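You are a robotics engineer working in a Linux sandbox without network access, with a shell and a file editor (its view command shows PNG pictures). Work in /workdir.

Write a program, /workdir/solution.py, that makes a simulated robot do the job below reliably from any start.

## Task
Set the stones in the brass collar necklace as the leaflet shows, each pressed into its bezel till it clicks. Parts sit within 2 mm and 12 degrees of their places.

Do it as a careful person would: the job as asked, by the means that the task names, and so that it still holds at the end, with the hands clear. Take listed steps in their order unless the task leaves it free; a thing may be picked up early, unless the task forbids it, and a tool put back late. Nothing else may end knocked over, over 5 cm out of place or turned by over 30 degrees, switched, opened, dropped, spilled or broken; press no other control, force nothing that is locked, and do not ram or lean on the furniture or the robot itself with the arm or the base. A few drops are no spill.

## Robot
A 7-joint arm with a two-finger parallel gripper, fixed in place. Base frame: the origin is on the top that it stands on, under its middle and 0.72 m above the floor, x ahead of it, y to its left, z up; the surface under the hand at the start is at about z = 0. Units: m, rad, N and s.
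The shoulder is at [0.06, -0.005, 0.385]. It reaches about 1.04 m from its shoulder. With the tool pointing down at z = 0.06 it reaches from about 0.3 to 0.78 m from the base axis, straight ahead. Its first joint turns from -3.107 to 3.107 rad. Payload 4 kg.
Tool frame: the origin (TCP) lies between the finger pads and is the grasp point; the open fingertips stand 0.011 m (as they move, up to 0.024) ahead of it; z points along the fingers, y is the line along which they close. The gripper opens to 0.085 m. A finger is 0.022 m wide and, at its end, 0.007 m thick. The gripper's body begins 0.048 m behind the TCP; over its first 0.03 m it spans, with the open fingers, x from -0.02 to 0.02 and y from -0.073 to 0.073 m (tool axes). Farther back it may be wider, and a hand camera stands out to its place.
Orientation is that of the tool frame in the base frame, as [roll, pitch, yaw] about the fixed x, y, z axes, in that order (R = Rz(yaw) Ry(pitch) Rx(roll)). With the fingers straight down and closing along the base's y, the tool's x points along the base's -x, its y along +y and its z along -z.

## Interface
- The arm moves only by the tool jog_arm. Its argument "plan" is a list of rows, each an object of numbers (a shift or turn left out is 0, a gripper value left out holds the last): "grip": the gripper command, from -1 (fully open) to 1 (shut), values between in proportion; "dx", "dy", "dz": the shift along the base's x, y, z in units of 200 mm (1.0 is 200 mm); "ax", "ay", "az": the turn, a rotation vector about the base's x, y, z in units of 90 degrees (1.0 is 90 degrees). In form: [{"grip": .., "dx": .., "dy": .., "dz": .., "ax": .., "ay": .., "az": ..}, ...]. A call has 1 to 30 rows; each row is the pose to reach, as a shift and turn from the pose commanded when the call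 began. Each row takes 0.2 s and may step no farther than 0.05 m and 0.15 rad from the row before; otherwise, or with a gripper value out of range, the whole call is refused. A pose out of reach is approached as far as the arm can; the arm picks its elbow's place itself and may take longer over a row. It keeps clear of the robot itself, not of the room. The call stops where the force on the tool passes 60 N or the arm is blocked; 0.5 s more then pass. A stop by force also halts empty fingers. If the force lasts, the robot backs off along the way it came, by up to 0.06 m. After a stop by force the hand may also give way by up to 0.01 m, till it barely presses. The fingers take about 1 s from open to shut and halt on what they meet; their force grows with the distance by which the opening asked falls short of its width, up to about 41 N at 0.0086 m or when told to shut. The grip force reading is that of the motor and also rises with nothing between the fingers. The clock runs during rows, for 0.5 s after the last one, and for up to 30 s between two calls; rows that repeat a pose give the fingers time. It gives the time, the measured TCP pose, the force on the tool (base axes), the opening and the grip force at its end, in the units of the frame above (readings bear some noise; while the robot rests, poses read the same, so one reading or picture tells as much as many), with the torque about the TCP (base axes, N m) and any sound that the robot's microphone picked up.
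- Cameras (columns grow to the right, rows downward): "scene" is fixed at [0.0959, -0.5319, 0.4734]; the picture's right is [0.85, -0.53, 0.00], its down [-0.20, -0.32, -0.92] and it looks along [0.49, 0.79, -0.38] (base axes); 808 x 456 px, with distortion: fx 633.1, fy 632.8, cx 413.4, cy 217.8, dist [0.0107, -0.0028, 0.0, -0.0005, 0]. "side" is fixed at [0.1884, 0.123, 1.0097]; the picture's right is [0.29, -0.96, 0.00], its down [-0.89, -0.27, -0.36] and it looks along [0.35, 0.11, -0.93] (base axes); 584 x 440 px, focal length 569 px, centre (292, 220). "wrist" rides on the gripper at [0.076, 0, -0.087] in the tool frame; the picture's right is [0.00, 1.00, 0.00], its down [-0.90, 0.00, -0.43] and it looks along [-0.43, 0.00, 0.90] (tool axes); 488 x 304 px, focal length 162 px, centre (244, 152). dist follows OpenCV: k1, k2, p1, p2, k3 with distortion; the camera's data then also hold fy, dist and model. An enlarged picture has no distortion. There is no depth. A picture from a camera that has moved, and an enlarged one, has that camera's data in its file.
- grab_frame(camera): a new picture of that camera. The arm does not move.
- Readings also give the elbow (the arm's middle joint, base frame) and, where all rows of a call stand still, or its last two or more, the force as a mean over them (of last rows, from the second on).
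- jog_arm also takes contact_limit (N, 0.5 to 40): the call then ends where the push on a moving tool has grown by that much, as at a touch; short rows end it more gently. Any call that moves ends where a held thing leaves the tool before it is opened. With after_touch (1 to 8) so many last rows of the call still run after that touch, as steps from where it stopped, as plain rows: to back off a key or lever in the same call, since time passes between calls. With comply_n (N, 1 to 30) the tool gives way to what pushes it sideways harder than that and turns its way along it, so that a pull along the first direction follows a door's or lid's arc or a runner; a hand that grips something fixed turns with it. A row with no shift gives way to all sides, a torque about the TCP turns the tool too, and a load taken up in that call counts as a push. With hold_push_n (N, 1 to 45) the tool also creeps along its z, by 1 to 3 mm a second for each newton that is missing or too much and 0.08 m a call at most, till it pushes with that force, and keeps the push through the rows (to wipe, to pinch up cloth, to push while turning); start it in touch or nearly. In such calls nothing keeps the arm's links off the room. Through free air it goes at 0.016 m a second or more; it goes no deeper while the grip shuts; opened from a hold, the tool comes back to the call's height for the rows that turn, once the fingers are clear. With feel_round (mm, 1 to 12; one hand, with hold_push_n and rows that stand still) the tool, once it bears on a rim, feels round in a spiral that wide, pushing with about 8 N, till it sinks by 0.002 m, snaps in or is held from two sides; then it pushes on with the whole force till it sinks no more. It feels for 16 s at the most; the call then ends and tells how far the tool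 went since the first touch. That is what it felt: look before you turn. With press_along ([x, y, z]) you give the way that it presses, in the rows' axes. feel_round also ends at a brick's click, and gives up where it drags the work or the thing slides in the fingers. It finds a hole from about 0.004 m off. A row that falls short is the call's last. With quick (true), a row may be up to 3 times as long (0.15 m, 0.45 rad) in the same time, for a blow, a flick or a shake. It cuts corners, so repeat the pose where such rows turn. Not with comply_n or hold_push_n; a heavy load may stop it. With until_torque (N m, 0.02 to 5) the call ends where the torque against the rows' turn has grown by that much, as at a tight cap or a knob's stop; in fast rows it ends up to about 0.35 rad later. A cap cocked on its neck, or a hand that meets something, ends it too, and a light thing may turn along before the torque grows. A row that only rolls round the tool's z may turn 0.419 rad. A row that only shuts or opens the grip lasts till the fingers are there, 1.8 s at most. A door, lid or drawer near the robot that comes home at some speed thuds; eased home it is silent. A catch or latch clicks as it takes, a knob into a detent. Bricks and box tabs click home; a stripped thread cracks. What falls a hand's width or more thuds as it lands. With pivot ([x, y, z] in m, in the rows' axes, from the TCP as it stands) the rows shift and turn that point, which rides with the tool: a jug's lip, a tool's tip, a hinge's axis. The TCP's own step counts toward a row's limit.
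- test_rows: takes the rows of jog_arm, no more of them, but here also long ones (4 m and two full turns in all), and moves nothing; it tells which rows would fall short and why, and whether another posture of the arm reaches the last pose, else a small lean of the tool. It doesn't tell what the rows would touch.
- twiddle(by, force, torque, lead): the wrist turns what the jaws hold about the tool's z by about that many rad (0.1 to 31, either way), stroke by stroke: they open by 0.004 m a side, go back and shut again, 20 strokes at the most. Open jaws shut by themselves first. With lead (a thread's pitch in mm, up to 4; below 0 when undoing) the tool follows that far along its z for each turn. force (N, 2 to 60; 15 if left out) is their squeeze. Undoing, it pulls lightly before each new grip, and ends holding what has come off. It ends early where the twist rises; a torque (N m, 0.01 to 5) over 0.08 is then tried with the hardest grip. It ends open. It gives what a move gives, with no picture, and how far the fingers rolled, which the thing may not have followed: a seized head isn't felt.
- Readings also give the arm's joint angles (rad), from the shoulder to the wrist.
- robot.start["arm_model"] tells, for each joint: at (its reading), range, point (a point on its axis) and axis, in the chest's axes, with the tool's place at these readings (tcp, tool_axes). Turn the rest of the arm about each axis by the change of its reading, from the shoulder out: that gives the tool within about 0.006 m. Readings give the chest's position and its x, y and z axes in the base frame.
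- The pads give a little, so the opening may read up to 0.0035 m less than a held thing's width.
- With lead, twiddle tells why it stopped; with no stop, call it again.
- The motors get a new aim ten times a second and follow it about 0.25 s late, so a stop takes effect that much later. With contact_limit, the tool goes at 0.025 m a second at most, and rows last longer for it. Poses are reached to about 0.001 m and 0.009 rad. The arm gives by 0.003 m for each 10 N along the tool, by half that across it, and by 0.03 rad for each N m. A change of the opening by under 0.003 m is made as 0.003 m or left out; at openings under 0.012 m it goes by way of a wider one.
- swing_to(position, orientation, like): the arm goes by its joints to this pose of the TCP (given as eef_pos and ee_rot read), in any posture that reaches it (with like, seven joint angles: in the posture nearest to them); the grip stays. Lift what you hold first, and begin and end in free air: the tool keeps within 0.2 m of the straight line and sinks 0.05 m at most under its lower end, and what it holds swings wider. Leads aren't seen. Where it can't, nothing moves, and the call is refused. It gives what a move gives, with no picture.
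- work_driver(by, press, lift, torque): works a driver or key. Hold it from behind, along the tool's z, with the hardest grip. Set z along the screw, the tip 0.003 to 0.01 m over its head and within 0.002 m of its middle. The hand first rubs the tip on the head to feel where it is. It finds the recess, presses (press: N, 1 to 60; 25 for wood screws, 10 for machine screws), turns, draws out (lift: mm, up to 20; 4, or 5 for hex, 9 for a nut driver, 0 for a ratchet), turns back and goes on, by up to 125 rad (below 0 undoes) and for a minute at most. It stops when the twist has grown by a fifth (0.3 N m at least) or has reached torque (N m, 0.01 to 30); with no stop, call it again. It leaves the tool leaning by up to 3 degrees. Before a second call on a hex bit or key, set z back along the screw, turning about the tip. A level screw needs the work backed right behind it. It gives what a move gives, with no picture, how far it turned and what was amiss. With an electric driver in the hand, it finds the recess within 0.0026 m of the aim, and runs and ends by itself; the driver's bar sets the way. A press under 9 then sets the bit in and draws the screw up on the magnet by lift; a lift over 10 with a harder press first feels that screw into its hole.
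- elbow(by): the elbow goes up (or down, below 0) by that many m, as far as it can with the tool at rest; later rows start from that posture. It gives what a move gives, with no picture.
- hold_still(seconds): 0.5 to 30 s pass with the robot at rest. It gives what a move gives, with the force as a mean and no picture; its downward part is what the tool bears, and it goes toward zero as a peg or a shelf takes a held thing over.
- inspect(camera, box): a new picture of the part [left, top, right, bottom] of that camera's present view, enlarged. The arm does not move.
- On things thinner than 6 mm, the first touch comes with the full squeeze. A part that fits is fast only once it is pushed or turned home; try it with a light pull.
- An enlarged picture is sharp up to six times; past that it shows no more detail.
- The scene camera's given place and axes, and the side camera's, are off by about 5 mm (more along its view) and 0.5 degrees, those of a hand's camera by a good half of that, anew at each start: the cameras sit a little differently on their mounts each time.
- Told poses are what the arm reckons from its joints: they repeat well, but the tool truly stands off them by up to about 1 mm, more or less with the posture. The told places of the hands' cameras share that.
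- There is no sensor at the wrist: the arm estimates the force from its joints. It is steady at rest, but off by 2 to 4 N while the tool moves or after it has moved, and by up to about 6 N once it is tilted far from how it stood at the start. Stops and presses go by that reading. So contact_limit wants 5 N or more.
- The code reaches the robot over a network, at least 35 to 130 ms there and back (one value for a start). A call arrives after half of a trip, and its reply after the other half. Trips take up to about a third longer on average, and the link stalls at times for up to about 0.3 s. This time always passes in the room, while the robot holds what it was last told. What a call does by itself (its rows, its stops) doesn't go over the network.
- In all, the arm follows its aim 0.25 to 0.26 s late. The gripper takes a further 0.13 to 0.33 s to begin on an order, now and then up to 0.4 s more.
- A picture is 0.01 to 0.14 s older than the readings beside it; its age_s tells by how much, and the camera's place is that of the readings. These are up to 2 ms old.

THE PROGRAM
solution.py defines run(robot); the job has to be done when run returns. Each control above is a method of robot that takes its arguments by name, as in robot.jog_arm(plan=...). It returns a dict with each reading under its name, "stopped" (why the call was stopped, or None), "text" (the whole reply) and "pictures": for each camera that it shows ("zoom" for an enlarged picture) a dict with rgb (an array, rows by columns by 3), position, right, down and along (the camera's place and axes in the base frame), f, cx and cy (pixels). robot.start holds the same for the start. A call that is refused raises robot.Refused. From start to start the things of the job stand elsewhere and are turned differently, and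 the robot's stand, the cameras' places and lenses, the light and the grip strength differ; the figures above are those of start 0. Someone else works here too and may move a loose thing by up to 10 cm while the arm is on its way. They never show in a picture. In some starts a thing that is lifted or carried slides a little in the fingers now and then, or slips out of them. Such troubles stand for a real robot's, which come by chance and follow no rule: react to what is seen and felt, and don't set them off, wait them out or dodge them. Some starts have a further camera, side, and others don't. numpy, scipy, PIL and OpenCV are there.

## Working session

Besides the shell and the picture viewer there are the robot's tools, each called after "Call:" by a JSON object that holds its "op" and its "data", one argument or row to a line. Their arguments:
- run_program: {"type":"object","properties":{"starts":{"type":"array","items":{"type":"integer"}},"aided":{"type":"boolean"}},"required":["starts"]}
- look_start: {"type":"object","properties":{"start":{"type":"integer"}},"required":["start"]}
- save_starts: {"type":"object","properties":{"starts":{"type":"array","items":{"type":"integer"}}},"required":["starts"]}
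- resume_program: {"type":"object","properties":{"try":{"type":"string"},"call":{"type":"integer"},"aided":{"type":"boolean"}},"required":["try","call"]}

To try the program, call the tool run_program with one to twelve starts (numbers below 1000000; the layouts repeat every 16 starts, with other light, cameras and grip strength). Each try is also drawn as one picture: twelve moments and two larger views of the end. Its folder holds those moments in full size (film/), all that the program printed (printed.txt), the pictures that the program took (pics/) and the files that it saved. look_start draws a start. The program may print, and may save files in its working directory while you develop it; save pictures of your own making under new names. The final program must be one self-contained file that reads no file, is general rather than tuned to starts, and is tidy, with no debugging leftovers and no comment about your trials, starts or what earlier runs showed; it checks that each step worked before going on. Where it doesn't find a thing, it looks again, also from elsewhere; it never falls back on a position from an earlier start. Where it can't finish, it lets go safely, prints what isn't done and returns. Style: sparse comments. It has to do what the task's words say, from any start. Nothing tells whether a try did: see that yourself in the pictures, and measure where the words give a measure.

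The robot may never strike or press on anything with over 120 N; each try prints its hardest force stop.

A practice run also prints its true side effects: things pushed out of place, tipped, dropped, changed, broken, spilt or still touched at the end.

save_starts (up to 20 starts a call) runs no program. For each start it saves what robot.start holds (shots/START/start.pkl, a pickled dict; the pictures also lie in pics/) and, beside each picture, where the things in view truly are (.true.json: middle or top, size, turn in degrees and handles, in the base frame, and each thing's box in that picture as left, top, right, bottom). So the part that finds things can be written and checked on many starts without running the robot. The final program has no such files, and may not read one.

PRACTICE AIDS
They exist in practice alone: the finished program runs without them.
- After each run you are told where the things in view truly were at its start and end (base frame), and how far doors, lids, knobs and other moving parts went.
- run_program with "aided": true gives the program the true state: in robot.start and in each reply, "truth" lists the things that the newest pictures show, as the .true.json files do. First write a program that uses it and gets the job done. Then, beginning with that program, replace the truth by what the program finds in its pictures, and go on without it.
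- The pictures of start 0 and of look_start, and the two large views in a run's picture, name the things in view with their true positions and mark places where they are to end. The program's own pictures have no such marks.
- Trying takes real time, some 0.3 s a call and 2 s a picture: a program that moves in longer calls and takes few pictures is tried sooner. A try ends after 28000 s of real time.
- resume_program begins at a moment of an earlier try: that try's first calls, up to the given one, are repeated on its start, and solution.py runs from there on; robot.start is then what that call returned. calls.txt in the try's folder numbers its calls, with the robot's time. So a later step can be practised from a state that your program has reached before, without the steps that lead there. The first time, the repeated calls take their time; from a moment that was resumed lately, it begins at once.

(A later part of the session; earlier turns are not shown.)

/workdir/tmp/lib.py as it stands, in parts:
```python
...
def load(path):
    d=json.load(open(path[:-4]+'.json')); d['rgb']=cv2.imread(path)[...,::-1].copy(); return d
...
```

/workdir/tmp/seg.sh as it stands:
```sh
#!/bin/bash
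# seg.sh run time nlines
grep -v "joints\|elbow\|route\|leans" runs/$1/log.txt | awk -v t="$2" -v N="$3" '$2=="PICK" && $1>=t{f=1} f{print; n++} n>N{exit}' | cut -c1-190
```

Call:
{"op": "run_program", "data": {
  "starts": [99,104,109,116],
  "aided": true
}}

```text
start 99: the program ran to its end; ended at 2938 s after 2182 calls; force stops 0; side effects: none; picture: runs/033_start99/film.png
truly, at the start (base frame, m): red round stone middle [0.142, 0.529, 0.034], turned -90.0 degrees; white round stone middle [0.202, 0.239, 0.034], turned -90.0 degrees; red round stone middle [0.142, 0.184, 0.034], turned -90.0 degrees; white round stone middle [0.262, 0.584, 0.034], turned -90.0 degrees; red round stone middle [0.202, 0.584, 0.034], turned -90.0 degrees; white round stone middle [0.142, 0.639, 0.034], turned -90.0 degrees; red round stone middle [0.262, 0.184, 0.034], turned -90.0 degrees; teal oval stone middle [0.142, 0.129, 0.034], turned -90.0 degrees; blue square stone middle [0.202, 0.184, 0.034], turned -90.0 degrees; teal oval stone middle [0.142, 0.584, 0.034], turned -90.0 degrees; blue square stone middle [0.262, 0.639, 0.034], turned -90.0 degrees; teal oval stone middle [0.202, 0.639, 0.034], turned -90.0 degrees; orange drop stone middle [0.142, 0.239, 0.034], turned -90.0 degrees; green drop stone middle [0.202, 0.529, 0.034], turned -90.0 degrees; orange drop stone middle [0.202, 0.129, 0.034], turned -90.0 degrees; collar necklace leaflet middle [0.522, 0.384, 0.133], turned -90.0 degrees
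truly, at the end (base frame, m): red round stone middle [0.248, 0.452, 0.031], turned -58.0 degrees; white round stone middle [0.215, 0.385, 0.031], turned -82.0 degrees; red round stone middle [0.25, 0.32, 0.031], turned -86.0 degrees; white round stone middle [0.23, 0.434, 0.031], turned -59.0 degrees; red round stone middle [0.219, 0.411, 0.031], turned -137.0 degrees; white round stone middle [0.232, 0.337, 0.031], turned -8.0 degrees; red round stone middle [0.22, 0.36, 0.031], turned -40.0 degrees; teal oval stone middle [0.208, 0.319, 0.031], turned -89.0 degrees; blue square stone middle [0.191, 0.35, 0.031], turned 1.0 degrees; teal oval stone middle [0.205, 0.451, 0.031], turned -88.0 degrees; blue square stone middle [0.19, 0.419, 0.031], turned 1.0 degrees; teal oval stone middle [0.185, 0.385, 0.031], turned -89.0 degrees; orange drop stone middle [0.156, 0.419, 0.031], turned -87.0 degrees; green drop stone middle [0.152, 0.384, 0.031], turned -89.0 degrees; orange drop stone middle [0.157, 0.349, 0.031], turned -90.0 degrees; brass collar middle [0.245, 0.386, 0.027], turned -89.0 degrees
The red stone is not in the fingers any more; looking for it.
The white stone is not in the fingers any more; looking for it.
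The red stone is not in the fingers any more; looking for it.
The white stone is not in the fingers any more; looking for it.
The red stone is not in the fingers any more; looking for it.
The white stone is not in the fingers any more; looking for it.
The white stone is not in the fingers any more; looking for it.
The red stone is not in the fingers any more; looking for it.
The red stone is not in the fingers any more; looking for it.
The red stone is not in the fingers any more; looking for it.
The red stone is not in the fingers any more; looking for it.
The teal stone is not in the fingers any more; looking for it.
The blue stone is not in the fingers any more; looking for it.
The teal stone is not in the fingers any more; looking for it.
The blue stone is not in the fingers any more; looking for it.
The blue stone is not in the fingers any more; looking for it.
The teal stone is not in the fingers any more; looking for it.
The orange stone is not in the fingers any more; looking for it.
The orange stone is not in the fingers any more; looking for it.
The green stone is not in the fingers any more; looking for it.
The orange stone is not in the fingers any more; looking for it.
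15 done

start 104: the program ran to its end; ended at 2319 s after 1746 calls; force stops 0; side effects: none; picture: runs/033_start104/film.png
truly, at the start (base frame, m): red round stone middle [0.142, 0.529, 0.034], turned -90.0 degrees; white round stone middle [0.202, 0.239, 0.034], turned -90.0 degrees; red round stone middle [0.142, 0.184, 0.034], turned -90.0 degrees; white round stone middle [0.262, 0.584, 0.034], turned -90.0 degrees; red round stone middle [0.202, 0.584, 0.034], turned -90.0 degrees; white round stone middle [0.142, 0.639, 0.034], turned -90.0 degrees; red round stone middle [0.262, 0.184, 0.034], turned -90.0 degrees; teal oval stone middle [0.142, 0.129, 0.034], turned -90.0 degrees; blue square stone middle [0.202, 0.184, 0.034], turned -90.0 degrees; teal oval stone middle [0.142, 0.584, 0.034], turned -90.0 degrees; blue square stone middle [0.262, 0.639, 0.034], turned -90.0 degrees; teal oval stone middle [0.202, 0.639, 0.034], turned -90.0 degrees; orange drop stone middle [0.142, 0.239, 0.034], turned -90.0 degrees; green drop stone middle [0.202, 0.529, 0.034], turned -90.0 degrees; orange drop stone middle [0.202, 0.129, 0.034], turned -90.0 degrees; brass collar middle [0.245, 0.384, 0.027], turned -90.0 degrees
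truly, at the end (base frame, m): red round stone middle [0.248, 0.45, 0.031], turned -50.0 degrees; white round stone middle [0.215, 0.383, 0.031], turned 79.0 degrees; red round stone middle [0.219, 0.409, 0.031], turned 165.0 degrees; white round stone middle [0.23, 0.432, 0.031], turned 162.0 degrees; red round stone middle [0.249, 0.317, 0.031], turned 165.0 degrees; white round stone middle [0.23, 0.335, 0.031], turned -92.0 degrees; red round stone middle [0.219, 0.358, 0.031], turned -155.0 degrees; teal oval stone middle [0.206, 0.318, 0.031], turned -90.0 degrees; blue square stone middle [0.19, 0.349, 0.031], turned 90.0 degrees; teal oval stone middle [0.206, 0.449, 0.031], turned -90.0 degrees; blue square stone middle [0.19, 0.418, 0.031], turned -90.0 degrees; teal oval stone middle [0.185, 0.383, 0.031], turned -90.0 degrees; orange drop stone middle [0.156, 0.418, 0.031], turned -90.0 degrees; green drop stone middle [0.152, 0.383, 0.031], turned -89.0 degrees; orange drop stone middle [0.156, 0.348, 0.031], turned -90.0 degrees; brass collar middle [0.245, 0.383, 0.027], turned -90.0 degrees
The red stone is not in the fingers any more; looking for it.
The white stone is not in the fingers any more; looking for it.
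The red stone is not in the fingers any more; looking for it.
The red stone is not in the fingers any more; looking for it.
The red stone is not in the fingers any more; looking for it.
The white stone is not in the fingers any more; looking for it.
The red stone is not in the fingers any more; looking for it.
The white stone is not in the fingers any more; looking for it.
The red stone is not in the fingers any more; looking for it.
The red stone is not in the fingers any more; looking for it.
The teal stone is not in the fingers any more; looking for it.
The blue stone is not in the fingers any more; looking for it.
The teal stone is not in the fingers any more; looking for it.
The blue stone is not in the fingers any more; looking for it.
The teal stone is not in the fingers any more; looking for it.
The orange stone is not in the fingers any more; looking for it.
The green stone is not in the fingers any more; looking for it.
The green stone is not in the fingers any more; looking for it.
The orange stone is not in the fingers any more; looking for it.
The orange stone is not in the fingers any more; looking for it.
15 done

start 109: the program ran to its end; ended at 3597 s after 2491 calls; force stops 0; side effects: none; picture: runs/033_start109/film.png
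truly, at the start (base frame, m): red round stone middle [0.581, 0.309, 0.034], turned -135.0 degrees; white round stone middle [0.418, 0.061, 0.034], turned -135.0 degrees; red round stone middle [0.337, 0.065, 0.034], turned -135.0 degrees; white round stone middle [0.704, 0.263, 0.034], turned -135.0 degrees; red round stone middle [0.662, 0.305, 0.034], turned -135.0 degrees; white round stone middle [0.658, 0.387, 0.034], turned -135.0 degrees; red round stone middle [0.421, -0.02, 0.034], turned -135.0 degrees; teal oval stone middle [0.298, 0.026, 0.034], turned -135.0 degrees; blue square stone middle [0.379, 0.023, 0.034], turned -135.0 degrees; teal oval stone middle [0.619, 0.348, 0.034], turned -135.0 degrees; blue square stone middle [0.743, 0.302, 0.034], turned -135.0 degrees; teal oval stone middle [0.701, 0.344, 0.034], turned -135.0 degrees; orange drop stone middle [0.375, 0.104, 0.034], turned -135.0 degrees; green drop stone middle [0.623, 0.266, 0.034], turned -135.0 degrees; orange drop stone middle [0.34, -0.016, 0.034], turned -135.0 degrees; collar necklace leaflet middle [0.765, -0.039, 0.133], turned -135.0 degrees
truly, at the end (base frame, m): red round stone middle [0.507, 0.084, 0.031], turned 55.0 degrees; white round stone middle [0.53, 0.155, 0.031], turned -132.0 degrees; red round stone middle [0.515, 0.134, 0.031], turned -157.0 degrees; white round stone middle [0.575, 0.178, 0.031], turned -106.0 degrees; red round stone middle [0.601, 0.178, 0.031], turned -151.0 degrees; white round stone middle [0.507, 0.109, 0.031], turned 97.0 degrees; red round stone middle [0.551, 0.17, 0.031], turned 94.0 degrees; teal oval stone middle [0.478, 0.114, 0.031], turned 45.0 degrees; blue square stone middle [0.488, 0.147, 0.031], turned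 -136.0 degrees; teal oval stone middle [0.57, 0.207, 0.031], turned -134.0 degrees; blue square stone middle [0.537, 0.197, 0.031], turned 135.0 degrees; teal oval stone middle [0.509, 0.176, 0.031], turned 44.0 degrees; orange drop stone middle [0.513, 0.221, 0.031], turned -134.0 degrees; green drop stone middle [0.485, 0.199, 0.031], turned -135.0 degrees; orange drop stone middle [0.464, 0.171, 0.031], turned -134.0 degrees; brass collar middle [0.552, 0.133, 0.027], turned -135.0 degrees
The red stone is not in the fingers any more; looking for it.
The white stone is not in the fingers any more; looking for it.
The red stone is not in the fingers any more; looking for it.
The white stone is not in the fingers any more; looking for it.
The red stone is not in the fingers any more; looking for it.
The white stone is not in the fingers any more; looking for it.
The white stone is not in the fingers any more; looking for it.
The white stone is not in the fingers any more; looking for it.
The white stone is not in the fingers any more; looking for it.
The red stone is not in the fingers any more; looking for it.
The teal stone is not in the fingers any more; looking for it.
The blue stone is not in the fingers any more; looking for it.
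The teal stone is not in the fingers any more; looking for it.
The blue stone is not in the fingers any more; looking for it.
The teal stone is not in the fingers any more; looking for it.
The orange stone is not in the fingers any more; looking for it.
The green stone is not in the fingers any more; looking for it.
The green stone is not in the fingers any more; looking for it.
The green stone is not in the fingers any more; looking for it.
The green stone is not in the fingers any more; looking for it.
The green stone is not in the fingers any more; looking for it.
The green stone is not in the fingers any more; looking for it.
The green stone is not in the fingers any more; looking for it.
The orange stone is not in the fingers any more; looking for it.
15 done

start 116: the program ran to its end; ended at 2687 s after 1910 calls; force stops 0; side effects: none; picture: runs/033_start116/film.png
truly, at the start (base frame, m): red round stone middle [0.581, 0.309, 0.034], turned -135.0 degrees; white round stone middle [0.418, 0.062, 0.034], turned -135.0 degrees; red round stone middle [0.337, 0.065, 0.034], turned -135.0 degrees; white round stone middle [0.704, 0.263, 0.034], turned -135.0 degrees; red round stone middle [0.662, 0.305, 0.034], turned -135.0 degrees; white round stone middle [0.658, 0.387, 0.034], turned -135.0 degrees; red round stone middle [0.421, -0.02, 0.034], turned -135.0 degrees; teal oval stone middle [0.298, 0.026, 0.034], turned -135.0 degrees; blue square stone middle [0.379, 0.023, 0.034], turned -135.0 degrees; teal oval stone middle [0.619, 0.348, 0.034], turned -135.0 degrees; blue square stone middle [0.743, 0.302, 0.034], turned -135.0 degrees; teal oval stone middle [0.701, 0.344, 0.034], turned -135.0 degrees; orange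 drop stone middle [0.375, 0.104, 0.034], turned -135.0 degrees; green drop stone middle [0.623, 0.267, 0.034], turned -135.0 degrees; orange drop stone middle [0.34, -0.016, 0.034], turned -135.0 degrees; collar necklace leaflet middle [0.744, -0.054, 0.133], turned -134.0 degrees
truly, at the end (base frame, m): red round stone middle [0.601, 0.178, 0.031], turned 98.0 degrees; white round stone middle [0.53, 0.155, 0.031], turned -143.0 degrees; red round stone middle [0.507, 0.085, 0.031], turned 2.0 degrees; white round stone middle [0.575, 0.178, 0.031], turned 83.0 degrees; red round stone middle [0.551, 0.17, 0.031], turned -167.0 degrees; white round stone middle [0.507, 0.11, 0.031], turned 109.0 degrees; red round stone middle [0.515, 0.135, 0.031], turned -134.0 degrees; teal oval stone middle [0.477, 0.115, 0.031], turned -135.0 degrees; blue square stone middle [0.488, 0.148, 0.031], turned -135.0 degrees; teal oval stone middle [0.571, 0.208, 0.031], turned -135.0 degrees; blue square stone middle [0.537, 0.197, 0.031], turned -135.0 degrees; teal oval stone middle [0.509, 0.177, 0.031], turned -135.0 degrees; orange drop stone middle [0.514, 0.222, 0.031], turned -136.0 degrees; green drop stone middle [0.486, 0.2, 0.031], turned -135.0 degrees; orange drop stone middle [0.464, 0.172, 0.031], turned -136.0 degrees; brass collar middle [0.551, 0.134, 0.027], turned -135.0 degrees
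The red stone is not in the fingers any more; looking for it.
The white stone is not in the fingers any more; looking for it.
The red stone is not in the fingers any more; looking for it.
The white stone is not in the fingers any more; looking for it.
The red stone is not in the fingers any more; looking for it.
The white stone is not in the fingers any more; looking for it.
The red stone is not in the fingers any more; looking for it.
The teal stone is not in the fingers any more; looking for it.
The blue stone is not in the fingers any more; looking for it.
The teal stone is not in the fingers any more; looking for it.
The blue stone is not in the fingers any more; looking for it.
The teal stone is not in the fingers any more; looking for it.
The orange stone is not in the fingers any more; looking for it.
The orange stone is not in the fingers any more; looking for it.
The green stone is not in the fingers any more; looking for it.
The orange stone is not in the fingers any more; looking for it.
15 done
```

```bash
cd /workdir && ls shots | tr '\n' ' '; ls shots/1 shots/1/pics; python3 - <<'E'
import json,glob
f=sorted(glob.glob('shots/1/**/*.true.json',recursive=True))[0]
d=json.load(open(f)); print(json.dumps(d)[:1200])
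E
python3 tmp/story.py runs/033_start109 | cut -c1-260; grep -c REPINCH runs/033_start*/log.txt
```

```text
0 1 10 11 12 13 14 15 2 3 4 5 6 7 8 9 shots/1:
pics
start.pkl

shots/1/pics:
000_scene.json
000_scene.png
000_scene.true.json
000_side.json
000_side.png
000_side.true.json
000_wrist.json
000_wrist.png
000_wrist.true.json
{"time_s": 0.0, "things": [{"name": "red round stone", "centre": [0.545, 0.274, 0.034], "size": [0.014, 0.014, 0.012], "yaw": -135.0, "tilt": 0, "foot_top_z": [0.028, 0.04], "box": [378, 333, 389, 345]}, {"name": "white round stone", "centre": [0.383, 0.026, 0.034], "size": [0.014, 0.014, 0.012], "yaw": -135.0, "tilt": 0, "foot_top_z": [0.028, 0.04], "box": [455, 184, 464, 194]}, {"name": "red round stone", "centre": [0.301, 0.03, 0.034], "size": [0.014, 0.014, 0.012], "yaw": -135.0, "tilt": 0, "foot_top_z": [0.028, 0.04], "box": [505, 179, 514, 188]}, {"name": "white round stone", "centre": [0.669, 0.228, 0.034], "size": [0.014, 0.014, 0.012], "yaw": -135.0, "tilt": 0, "foot_top_z": [0.028, 0.04], "box": [279, 319, 291, 331]}, {"name": "red round stone", "centre": [0.626, 0.27, 0.034], "size": [0.014, 0.014, 0.012], "yaw": -135.0, "tilt": 0, "foot_top_z": [0.028, 0.04], "box": [315, 341, 326, 354]}, {"name": "white round stone", "centre": [0.623, 0.351, 0.034], "size": [0.014, 0.014, 0.012], "yaw": -135.0, "tilt": 0, "foot_top_z": [0.028, 0.04], "box": [323, 398, 336, 412]}, {"name": "red round stone", "centre": [0.386, -0.055, 0.034], "size": [0.014, 0.014, 0.012], "yaw": -135.0,
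===== runs/033_start109
74 red [-66.2 4.2]: | G DROP(-101,-31) s1 | ex89/90 g(-0.1>1.0) miss miss desc miss | G top OK
190 white [-48.1 -13.9]: | G DROP(-52,-10) s2 | ex10/19p g(0.1>0.1) pd | ex4/0 G top OK
337 red [-25.3 -25.5]: | G DROP(-29,-25) s1 | ex6/164p g(0.0>0.0) pd | ex166/164 g(-0.5>0.9) pd | ex92/90 g(-0.1>1.0) pd | ex3/0 G top OK
582 white [ 0. -29.5]: | G DROP(68,-30) s2 | ex173/171p g(0.9>-0.6) pd | ex89/90 g(-0.1>1.0) pd | ex3/0 G top OK
795 red [ 25.3 -25.5]: | G DROP(63,-45) s1 | ex8/22p g(0.0>0.0) pd | ex1/0 G OK
915 white [ 48.1 -13.9]: | G DROP(-26,-30) s2 | ex129/131p g(-0.6>1.0) w8.4/14 miss LOST s2 | ex131/131p g(-0.8>1.0) w10.0/14 LOST s1 UNW s1 | ex133/132p g(0.9>-0.8) w10.4/15 pd | gone s3 | ex166/164p g(-0.8>1.0) w8.8/15 LOST s2 | ex163/161p g(0.9>-0.3) pd | e
1396 red [66.2 4.2]: | ex89/90 g(-0.1>1.0) desc | ex88/90 g(-0.3>1.0) miss pd | ex3/0 G DROP(16,25) s1 | ex170/164 g(-0.6>0.9) pd | ex89/90 g(-0.1>1.0) pd | ex3/0 G OK
1699 teal [-65.7 -38.1]: | G DROP(-166,-83) s1 | ex2/0 G top OK
1804 blue [-34.5 -53.9]: | g(0.1>0.1) pd | G DROP(-24,-27) s1 | ex89/90 g(-0.1>1.0) pd | ex15/169 g(0.0>0.3) pd | ex15/169 g(0.0>0.3) pd | ex168/169 g(-0.5>0.9) miss pd | ex88/90 g(-0.3>1.0) pd | ex178/180 g(-0.6>1.0) pd | ex93/90 g(-0.3>1.0) pd | ex0/0 G top 
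2273 teal [ 0. -59.5]: | g(0.1>0.1) pd | G DROP(0,-24) s1 | ex10/19p g(0.1>0.1) pd | ex1/0 G OK
2435 blue [ 34.5 -53.9]: | G DROP(33,-55) s1 | ex5/14p g(0.0>0.0) pd | ex1/0 G OK
2567 teal [ 65.7 -38.1]: | | ex1/0 g(-0.3>-0.3) pd | G DROP(67,-41) s1 | ex8/0p g(-0.5>-0.5) miss pd | ex1/0 G OK
2765 orange [-35. -88.]: | G DROP(71,-100) s1 | ex1/0 G OK
2848 green [ 0. -92.2]: | | ex4/0 G DROP(-27,-86) s1 | ex91/90p g(-0.1>1.0) pd | gone s4 | ex90/90p g(-0.1>1.0) s1 | ex90/90p g(0.0>1.0) s1 | ex90/90p g(-0.1>1.0) w22.4/25 LOST s1 | ex90/90p g(-0.1>1.0) w22.4/26 pd | gone s5 | ex91/90p g(-0.3>1.0) w21.2/26 LOS
3506 orange [ 35. -88.]: | G DROP(82,-79) s1 | ex2/0 G OK
runs/033_start104/log.txt:1
runs/033_start109/log.txt:6
runs/033_start116/log.txt:2
runs/033_start99/log.txt:1
```

View /workdir/runs/033_start109/film.png

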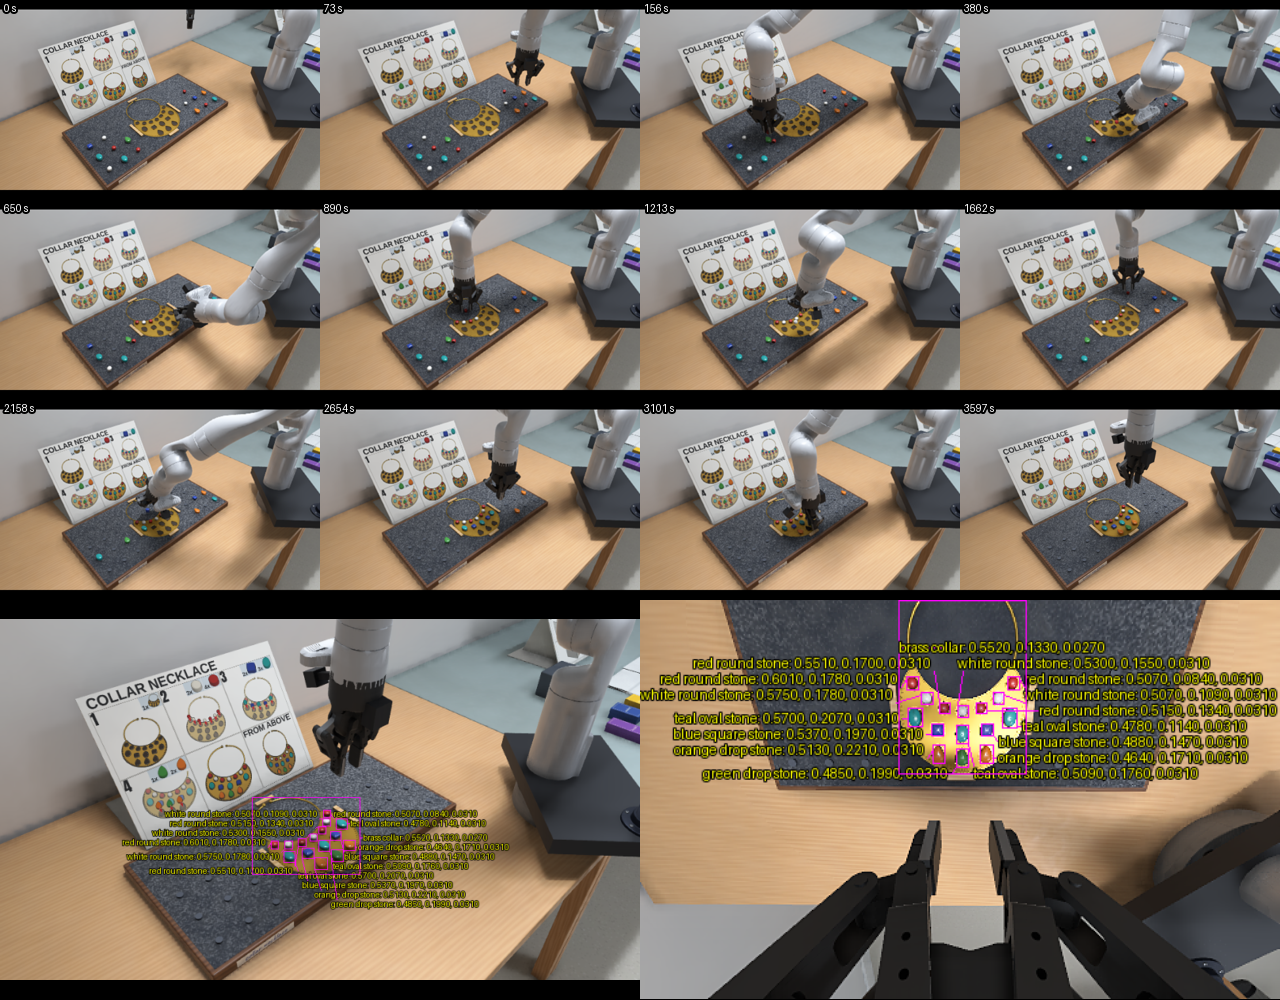

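```bash
cd /workdir && tmp/seg.sh 033_start109 930 75 | grep -v "out of reach\|search" | cut -c1-170; echo ....; tmp/seg.sh 033_start109 2900 110 | grep -v "out of reach\|search" | cut -c1-170
```

```text
944 PICK white [ 48.1 -13.9] attempt 1
  top [-18.05 -47.99   2.4 ] 135.0 edges 0.8214 False
  examined 4 cost 0.0399 tilt 129.4192 level 1.6076 at [-17.22 -46.4    1.61]
  TRUE tilt 131 z [-3.4 18.6] off [-0.37  0.13] plate True
  slant [-0.22  0.2   0.31] z 1.9207 miss 0.4634 yaw 0.0 edges 0.9821 con 0.7584
  grasp twist -126 pitch -0.6 0.97 opening 0.019 direct False foot [-6.02 -0.   32.5 ]
  closed 8.4 of 13.9759 foot [-5.64  0.   35.26] F 0.5
    missed by [-1.61  2.22 -2.6 ] [ 2.7 -1.4 -1.3]
  LOST 0.008 [  8.84 -39.89  53.7 ] None
refine 0.772 9 [0.55 0.13 0.02 3.93] 0.0059
1008 PICK white [ 48.1 -13.9] attempt 2
  top [-20.73 -45.33   2.4 ] 135.0 edges 0.7143 False
  examined 4 cost -0.1787 tilt 130.6636 level 1.7246 at [-19.   -43.96   1.72]
  TRUE tilt 131 z [-3.4 18.6] off [-0.39 -0.33] plate True
  slant [-0.09  0.37 -0.7 ] z 1.0255 miss 0.0206 yaw 0.0 edges 0.9821 con 0.5224
  grasp twist -126 pitch -0.75 0.97 opening 0.019 direct False foot [-5.56 -0.   33.17]
  closed 10.0 of 13.976 foot [-5.6  0.  33.4] F 3.6
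  LOST 0.008 [ 12.02 -39.25  53.6 ] stopped in row 2: the held thing left the tool; the commanded pose is now the measured one
refine 0.8273 9 [0.55 0.13 0.02 3.93] 0.0059
    UNWOUND [ 0.4   0.36  0.04  1.5  -0.01  1.29  0.02]
1088 PICK white [ 48.1 -13.9] attempt 3
  top [-22.09 -44.42   2.4 ] 135.0 edges 0.6429 False
  examined 4 cost 0.1248 tilt 132.6632 level 1.5385 at [-20.19 -43.24   1.54]
  TRUE tilt 132 z [-3.4 18.6] off [-0.04 -0.01] plate True
  slant [ 0.04  0.32 -0.47] z 1.0675 miss 0.0963 yaw 0.0 edges 1.0 con 0.8778
  grasp twist 36 pitch 0.95 -0.75 opening 0.0251 direct False foot [ 1.36  0.63 34.09]
  closed 10.4 of 15.1458 foot [ 1.77  0.   35.89] F 0.4
  put down [ 0.53  0.13 -2.57] [1.3, 3.9, -2.1] stopped in row 6: the force on the tool changed by as much as was asked; the commanded pose now lies on the row's line, as
refine 0.8257 9 [0.55 0.13 0.02 3.93] 0.0059
1143 PICK white [ 48.1 -13.9] attempt 4
  gone from the top view
1157 PICK white [ 48.1 -13.9] attempt 5
  top [-14.28 -45.62   2.4 ] 135.0 edges 0.9286 False
  examined 4 cost -0.0872 tilt 165.8564 level 1.6153 at [-15.57 -45.76   1.62]
  TRUE tilt 164 z [-1.4 15.6] off [-1.09  0.51] plate True
  slant [ 0.06 -0.16 -0.48] z 1.1309 miss 0.1845 yaw 0.0 edges 0.9821 con 0.3781
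  grasp twist 65 pitch -0.75 0.9815 opening 0.0251 direct False foot [-5.31  0.62 33.75]
  closed 8.8 of 15.1268 foot [-5.02  0.   33.53] F 0.1
  LOST 0.0088 [-29.55 -78.29  53.7 ] None
refine 0.8666 9 [0.55 0.14 0.02 3.93] 0.0059
1213 PICK white [ 48.1 -13.9] attempt 6
  top [-15.64 -40.95   2.4 ] 135.0 edges 1.0 False
  examined 4 cost 0.0604 tilt 162.9924 level 1.7128 at [-16.17 -42.43   1.71]
  TRUE tilt 161 z [-1.4 15.6] off [-0.31  0.58] plate True
  slant [-0.14 -0.57 -1.13] z 0.5799 miss 0.3716 yaw 0.0 edges 1.0 con 1.0077
  grasp twist -101 pitch 0.95 -0.3242 opening 0.0241 direct False foot [-5.51 -0.04 30.56]
  closed 13.6 of 14.0817 foot [-5.76 -0.   30.02] F 3.2
  put down [ 0.3  -0.67 -0.02] [0.5, -0.6, 0.8] stopped in row 6: the force on the tool changed by as much as was asked; the commanded pose now lies on the row's line, as
refine 0.8338 9 [0.55 0.13 0.02 3.93] 0.0059
1272 PICK white [ 48.1 -13.9] attempt 7
  top [-22.83  59.75   0.  ] -119.9 edges 0.7679 False
  examined 4 cost -0.0411 tilt 88.6341 level 0.0 at [-23.97  59.12   0.  ]
  TRUE tilt 90 z [-2.4 15.6] off [0.   0.28] plate False
  slant [-0.12  0.03 -0.05] z -0.0459 miss 0.1265 yaw 0.0 edges 1.0 con 0.5404
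  grasp twist 57 pitch -0.15 0.97 opening 0.024 direct False foot [-10.14  -0.    26.48]
  closed 14.0 of 13.9925 foot [-11.32   0.    26.45] F 4.5
  put down [-0.39  0.51 -1.09] [1.4, -3.3, 1.6] stopped in row 6: the force on the tool changed by as much as was asked; the commanded pose now lies on the row's line, as
1321 PICK white [ 48.1 -13.9] attempt 8
....
2948 PICK green [  0.  -92.2] attempt 3
  gone from the top view
2965 PICK green [  0.  -92.2] attempt 4
  top [  18.24 -103.8     2.4 ] 26.7 edges 0.5536 False
  examined 4 cost 0.6156 tilt 90.3321 level 1.7122 at [  16.2  -105.58    1.71]
  TRUE tilt 90 z [-3.4 21.6] off [-0.85  0.35] plate True
  slant [ 0.56 -0.45 -0.19] z 1.5256 miss 0.7115 yaw 2.162 edges 0.8571 con 0.6258
  grasp twist 21 pitch -0.15 0.97 opening 0.0345 direct False foot [-9.14 -0.38 27.94]
  closed 23.6 of 24.5407 foot [-9.83 -0.   29.82] F 2.0
  REPINCH 0.0224
  LOST 0.0068 [   6.44 -105.37   54.1 ] None
refine 0.7824 2 [0.55 0.13 0.02 3.93] 0.0059
3019 PICK green [  0.  -92.2] attempt 5
  top [  17.87 -103.65    2.4 ] 25.4 edges 0.5714 False
  examined 4 cost 0.6096 tilt 89.7891 level 1.7663 at [  15.88 -105.21    1.77]
  TRUE tilt 90 z [-4.4 22.6] off [-0.36  0.32] plate True
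  slant [ 0.21 -0.17 -0.17] z 1.5986 miss 0.2618 yaw -0.0458 edges 0.9821 con 0.6225
  grasp twist 24 pitch 0 0.97 opening 0.0345 direct False foot [-10.06  -0.4   26.6 ]
  closed 23.2 of 24.4657 foot [-10.71  -0.    28.07] F 2.7
  REPINCH 0.022
  LOST 0.01 [  12.53 -104.66   53.4 ] None
refine 0.7844 2 [0.55 0.13 0.02 3.93] 0.0059
3064 PICK green [  0.  -92.2] attempt 6
  top [  18.68 -103.2     2.4 ] 23.2 edges 0.5536 False
  examined 4 cost 0.6762 tilt 89.7702 level 1.6959 at [  16.59 -105.28    1.7 ]
  TRUE tilt 90 z [-4.4 22.6] off [-0.92  0.87] plate True
  slant [-0.2   0.31 -0.48] z 1.2176 miss 0.3707 yaw 1.8487 edges 0.875 con 0.566
  grasp twist 7 pitch -0.15 0.97 opening 0.0354 direct False foot [-8.59 -1.26 28.75]
  closed 22.4 of 25.4385 foot [-9.73 -0.   30.72] F 4.0
  REPINCH 0.02
  LOST 0.0076 [   9.2  -103.18   53.6 ] None
refine 0.7639 2 [0.55 0.13 0.02 3.93] 0.0059
3113 PICK green [  0.  -92.2] attempt 7
  top [  19.59 -106.34    2.4 ] 167.2 edges 0.6071 False
  examined 4 cost 0.5091 tilt 90.0705 level 1.7621 at [  17.15 -105.      1.76]
  TRUE tilt 90 z [-4.4 22.6] off [-1.11  0.27] plate True
  slant [ 0.38 -0.18 -0.04] z 1.7217 miss 0.4172 yaw -0.5959 edges 0.9464 con 0.5915
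  grasp twist 33 pitch -0.15 0.97 opening 0.0356 direct False foot [-8.82  0.47 28.41]
  closed 22.4 of 25.5517 foot [-9.05 -0.   30.57] F 3.5
  put down [-0.66  0.03 -2.74] [0.7, 2.4, -3.7] stopped in row 6: the force on the tool changed by as much as was asked; the commanded pose now lies on the row's line, as
refine 0.8054 2 [0.55 0.13 0.02 3.93] 0.0059
3168 PICK green [  0.  -92.2] attempt 8
  gone from the top view
3191 PICK green [  0.  -92.2] attempt 9
  top [  18.4  -105.12    2.4 ] -177.7 edges 0.6964 False
  examined 4 cost 0.5673 tilt 90.8058 level 1.7753 at [  16.6  -104.86    1.78]
  TRUE tilt 90 z [-4.4 22.6] off [-0.62  0.56] plate True
  slant [ 0.36 -0.15 -0.25] z 1.5286 miss 0.3911 yaw -2.9259 edges 0.9821 con 0.5725
  grasp twist 31 pitch -0.3 0.97 opening 0.0358 direct False foot [-7.8   0.52 29.9 ]
  closed 21.2 of 25.7614 foot [-6.98 -0.   31.94] F 2.4
  REPINCH 0.02
  LOST 0.0072 [   2.41 -109.26   53.9 ] None
refine 0.7809 2 [0.55 0.13 0.02 3.93] 0.0059
3240 PICK green [  0.  -92.2] attempt 10
  top [  19.18 -103.73    2.4 ] 19.7 edges 0.5714 False
  examined 4 cost 0.6509 tilt 90.081 level 1.7305 at [  17.28 -105.08    1.73]
  TRUE tilt 90 z [-4.4 22.6] off [-0.26  0.24] plate True
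  slant [ 0.19 -0.14 -0.75] z 0.9764 miss 0.2196 yaw 0.9931 edges 0.9464 con 0.6152
  grasp twist 20 pitch 0 0.97 opening 0.0344 direct False foot [-10.09  -0.42  26.56]
  closed 20.4 of 24.3629 foot [-11.57  -0.    30.8 ] F 21.9
  REPINCH 0.0188
  LOST 0.0092 [  13.87 -104.17   52.  ] None
refine 0.7833 2 [0.55 0.13 0.02 3.93] 0.0059
3291 PICK green [  0.  -92.2] attempt 11
  top [ 15.52 -79.71   2.4 ] -135.2 edges 1.0 False
  examined 4 cost 0.2554 tilt 9.771 level 3.9598 at [ 15.51 -79.72   3.96]
  TRUE tilt 170 z [-0.4 15.6] off [-0.08  0.55] plate True
  slant [-0.1  -0.13  1.21] z 5.1679 miss 0.1643 yaw 1.864 edges 0.8571 con 0.6357
  grasp twist -49 pitch -0.15 -0.15 opening 0.0292 direct False foot [ 7.08  1.4  25.74]
  closed 19.2 of 19.1735 foot [ 7.28  0.   25.45] F 5.6
  put down [-0.46 -0.16  2.44] [0.8, 1.0, -1.3] stopped in row 5: the force on the tool changed by as much as was asked; the commanded pose now lies on the row's line, as
refine 0.8058 2 [0.55 0.13 0.02 3.93] 0.0059
3334 PICK green [  0.  -92.2] attempt 12
  top [-22.71  58.91   0.  ] 172.0 edges 1.0 False
  examined 4 cost 0.186 tilt 169.8113 level 0.0 at [-23.16  58.8    0.  ]
  TRUE tilt 170 z [-2.4 13.6] off [ 0.21 -0.07] plate False
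  slant [-0.22  0.19 -0.5 ] z -0.5042 miss 0.2769 yaw -0.4584 edges 0.9464 con 0.7901
  grasp twist 27 pitch -0.45 0.9608 opening 0.036 direct False foot [-7.8  -0.44 29.8 ]
  closed 25.6 of 26.0039 foot [-7.98 -0.   30.3 ] F 4.1
  put down [ 0.32 -0.09 -0.8 ] [0.7, -2.7, 0.9] stopped in row 6: the force on the tool changed by as much as was asked; the commanded pose now lies on the row's line, as
3381 PICK green [  0.  -92.2] attempt 13
  top [ 4.38 32.06  0.  ] -164.0 edges 0.4821 False
  examined 4 cost 0.3006 tilt 90.8705 level 0.0 at [ 3.01 30.63  0.  ]
  TRUE tilt 90 z [-5.4 20.6] off [-0.22  0.36] plate False
  slant [ 0.44 -0.06 -0.42] z -0.4212 miss 0.4465 yaw 2.8037 edges 0.9286 con 0.8267
  grasp twist 62 pitch -0.15 0.97 opening 0.0342 direct False foot [-10.33  -0.45  26.21]
  closed 24.4 of 24.2468 foot [-10.4   -0.    26.03] F 5.2
  TRAVEL FAILED stopped in row 12: the held thing left the tool; the command [0.6  0.09 0.06] [0.6  0.09 0.06] 0.97 [-0.866, 1.511, -0.939, 1.621, 0.035, 0.417, 1.803]
  REPINCH 0.0216
  LOST 0.0088 [-3.97 70.2  35.3 ] None
```

```bash
cd /workdir && python3 - <<'E'
import json,glob,cv2,numpy as np,collections
tiles=[]
for s in range(16):
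    best=None
    for cam in('scene','side','wrist'):
        try: d=json.load(open(f'shots/{s}/pics/000_{cam}.true.json'))
        except FileNotFoundError: continue
        for t in d['things']:
            if 'leaflet' in t['name']:
                l,tp,r,b=t['box']; a=(r-l)*(b-tp)
                if best is None or a>best[0]: best=(a,cam,t['box'])
    if best:
        im=cv2.imread(f'shots/{s}/pics/000_{best[1]}.png'); l,tp,r,b=[max(0,v) for v in best[2]]
        c=cv2.resize(im[tp:b,l:r],(400,300),interpolation=cv2.INTER_CUBIC)
    else: c=np.zeros((300,400,3),np.uint8)
    cv2.putText(c,str(s),(5,20),0,0.7,(0,0,255),2); tiles.append(c)
cv2.imwrite('tmp/leaflets.png',np.vstack([np.hstack(tiles[i:i+4]) for i in range(0,16,4)]))
E
```

```text
(no output)
```

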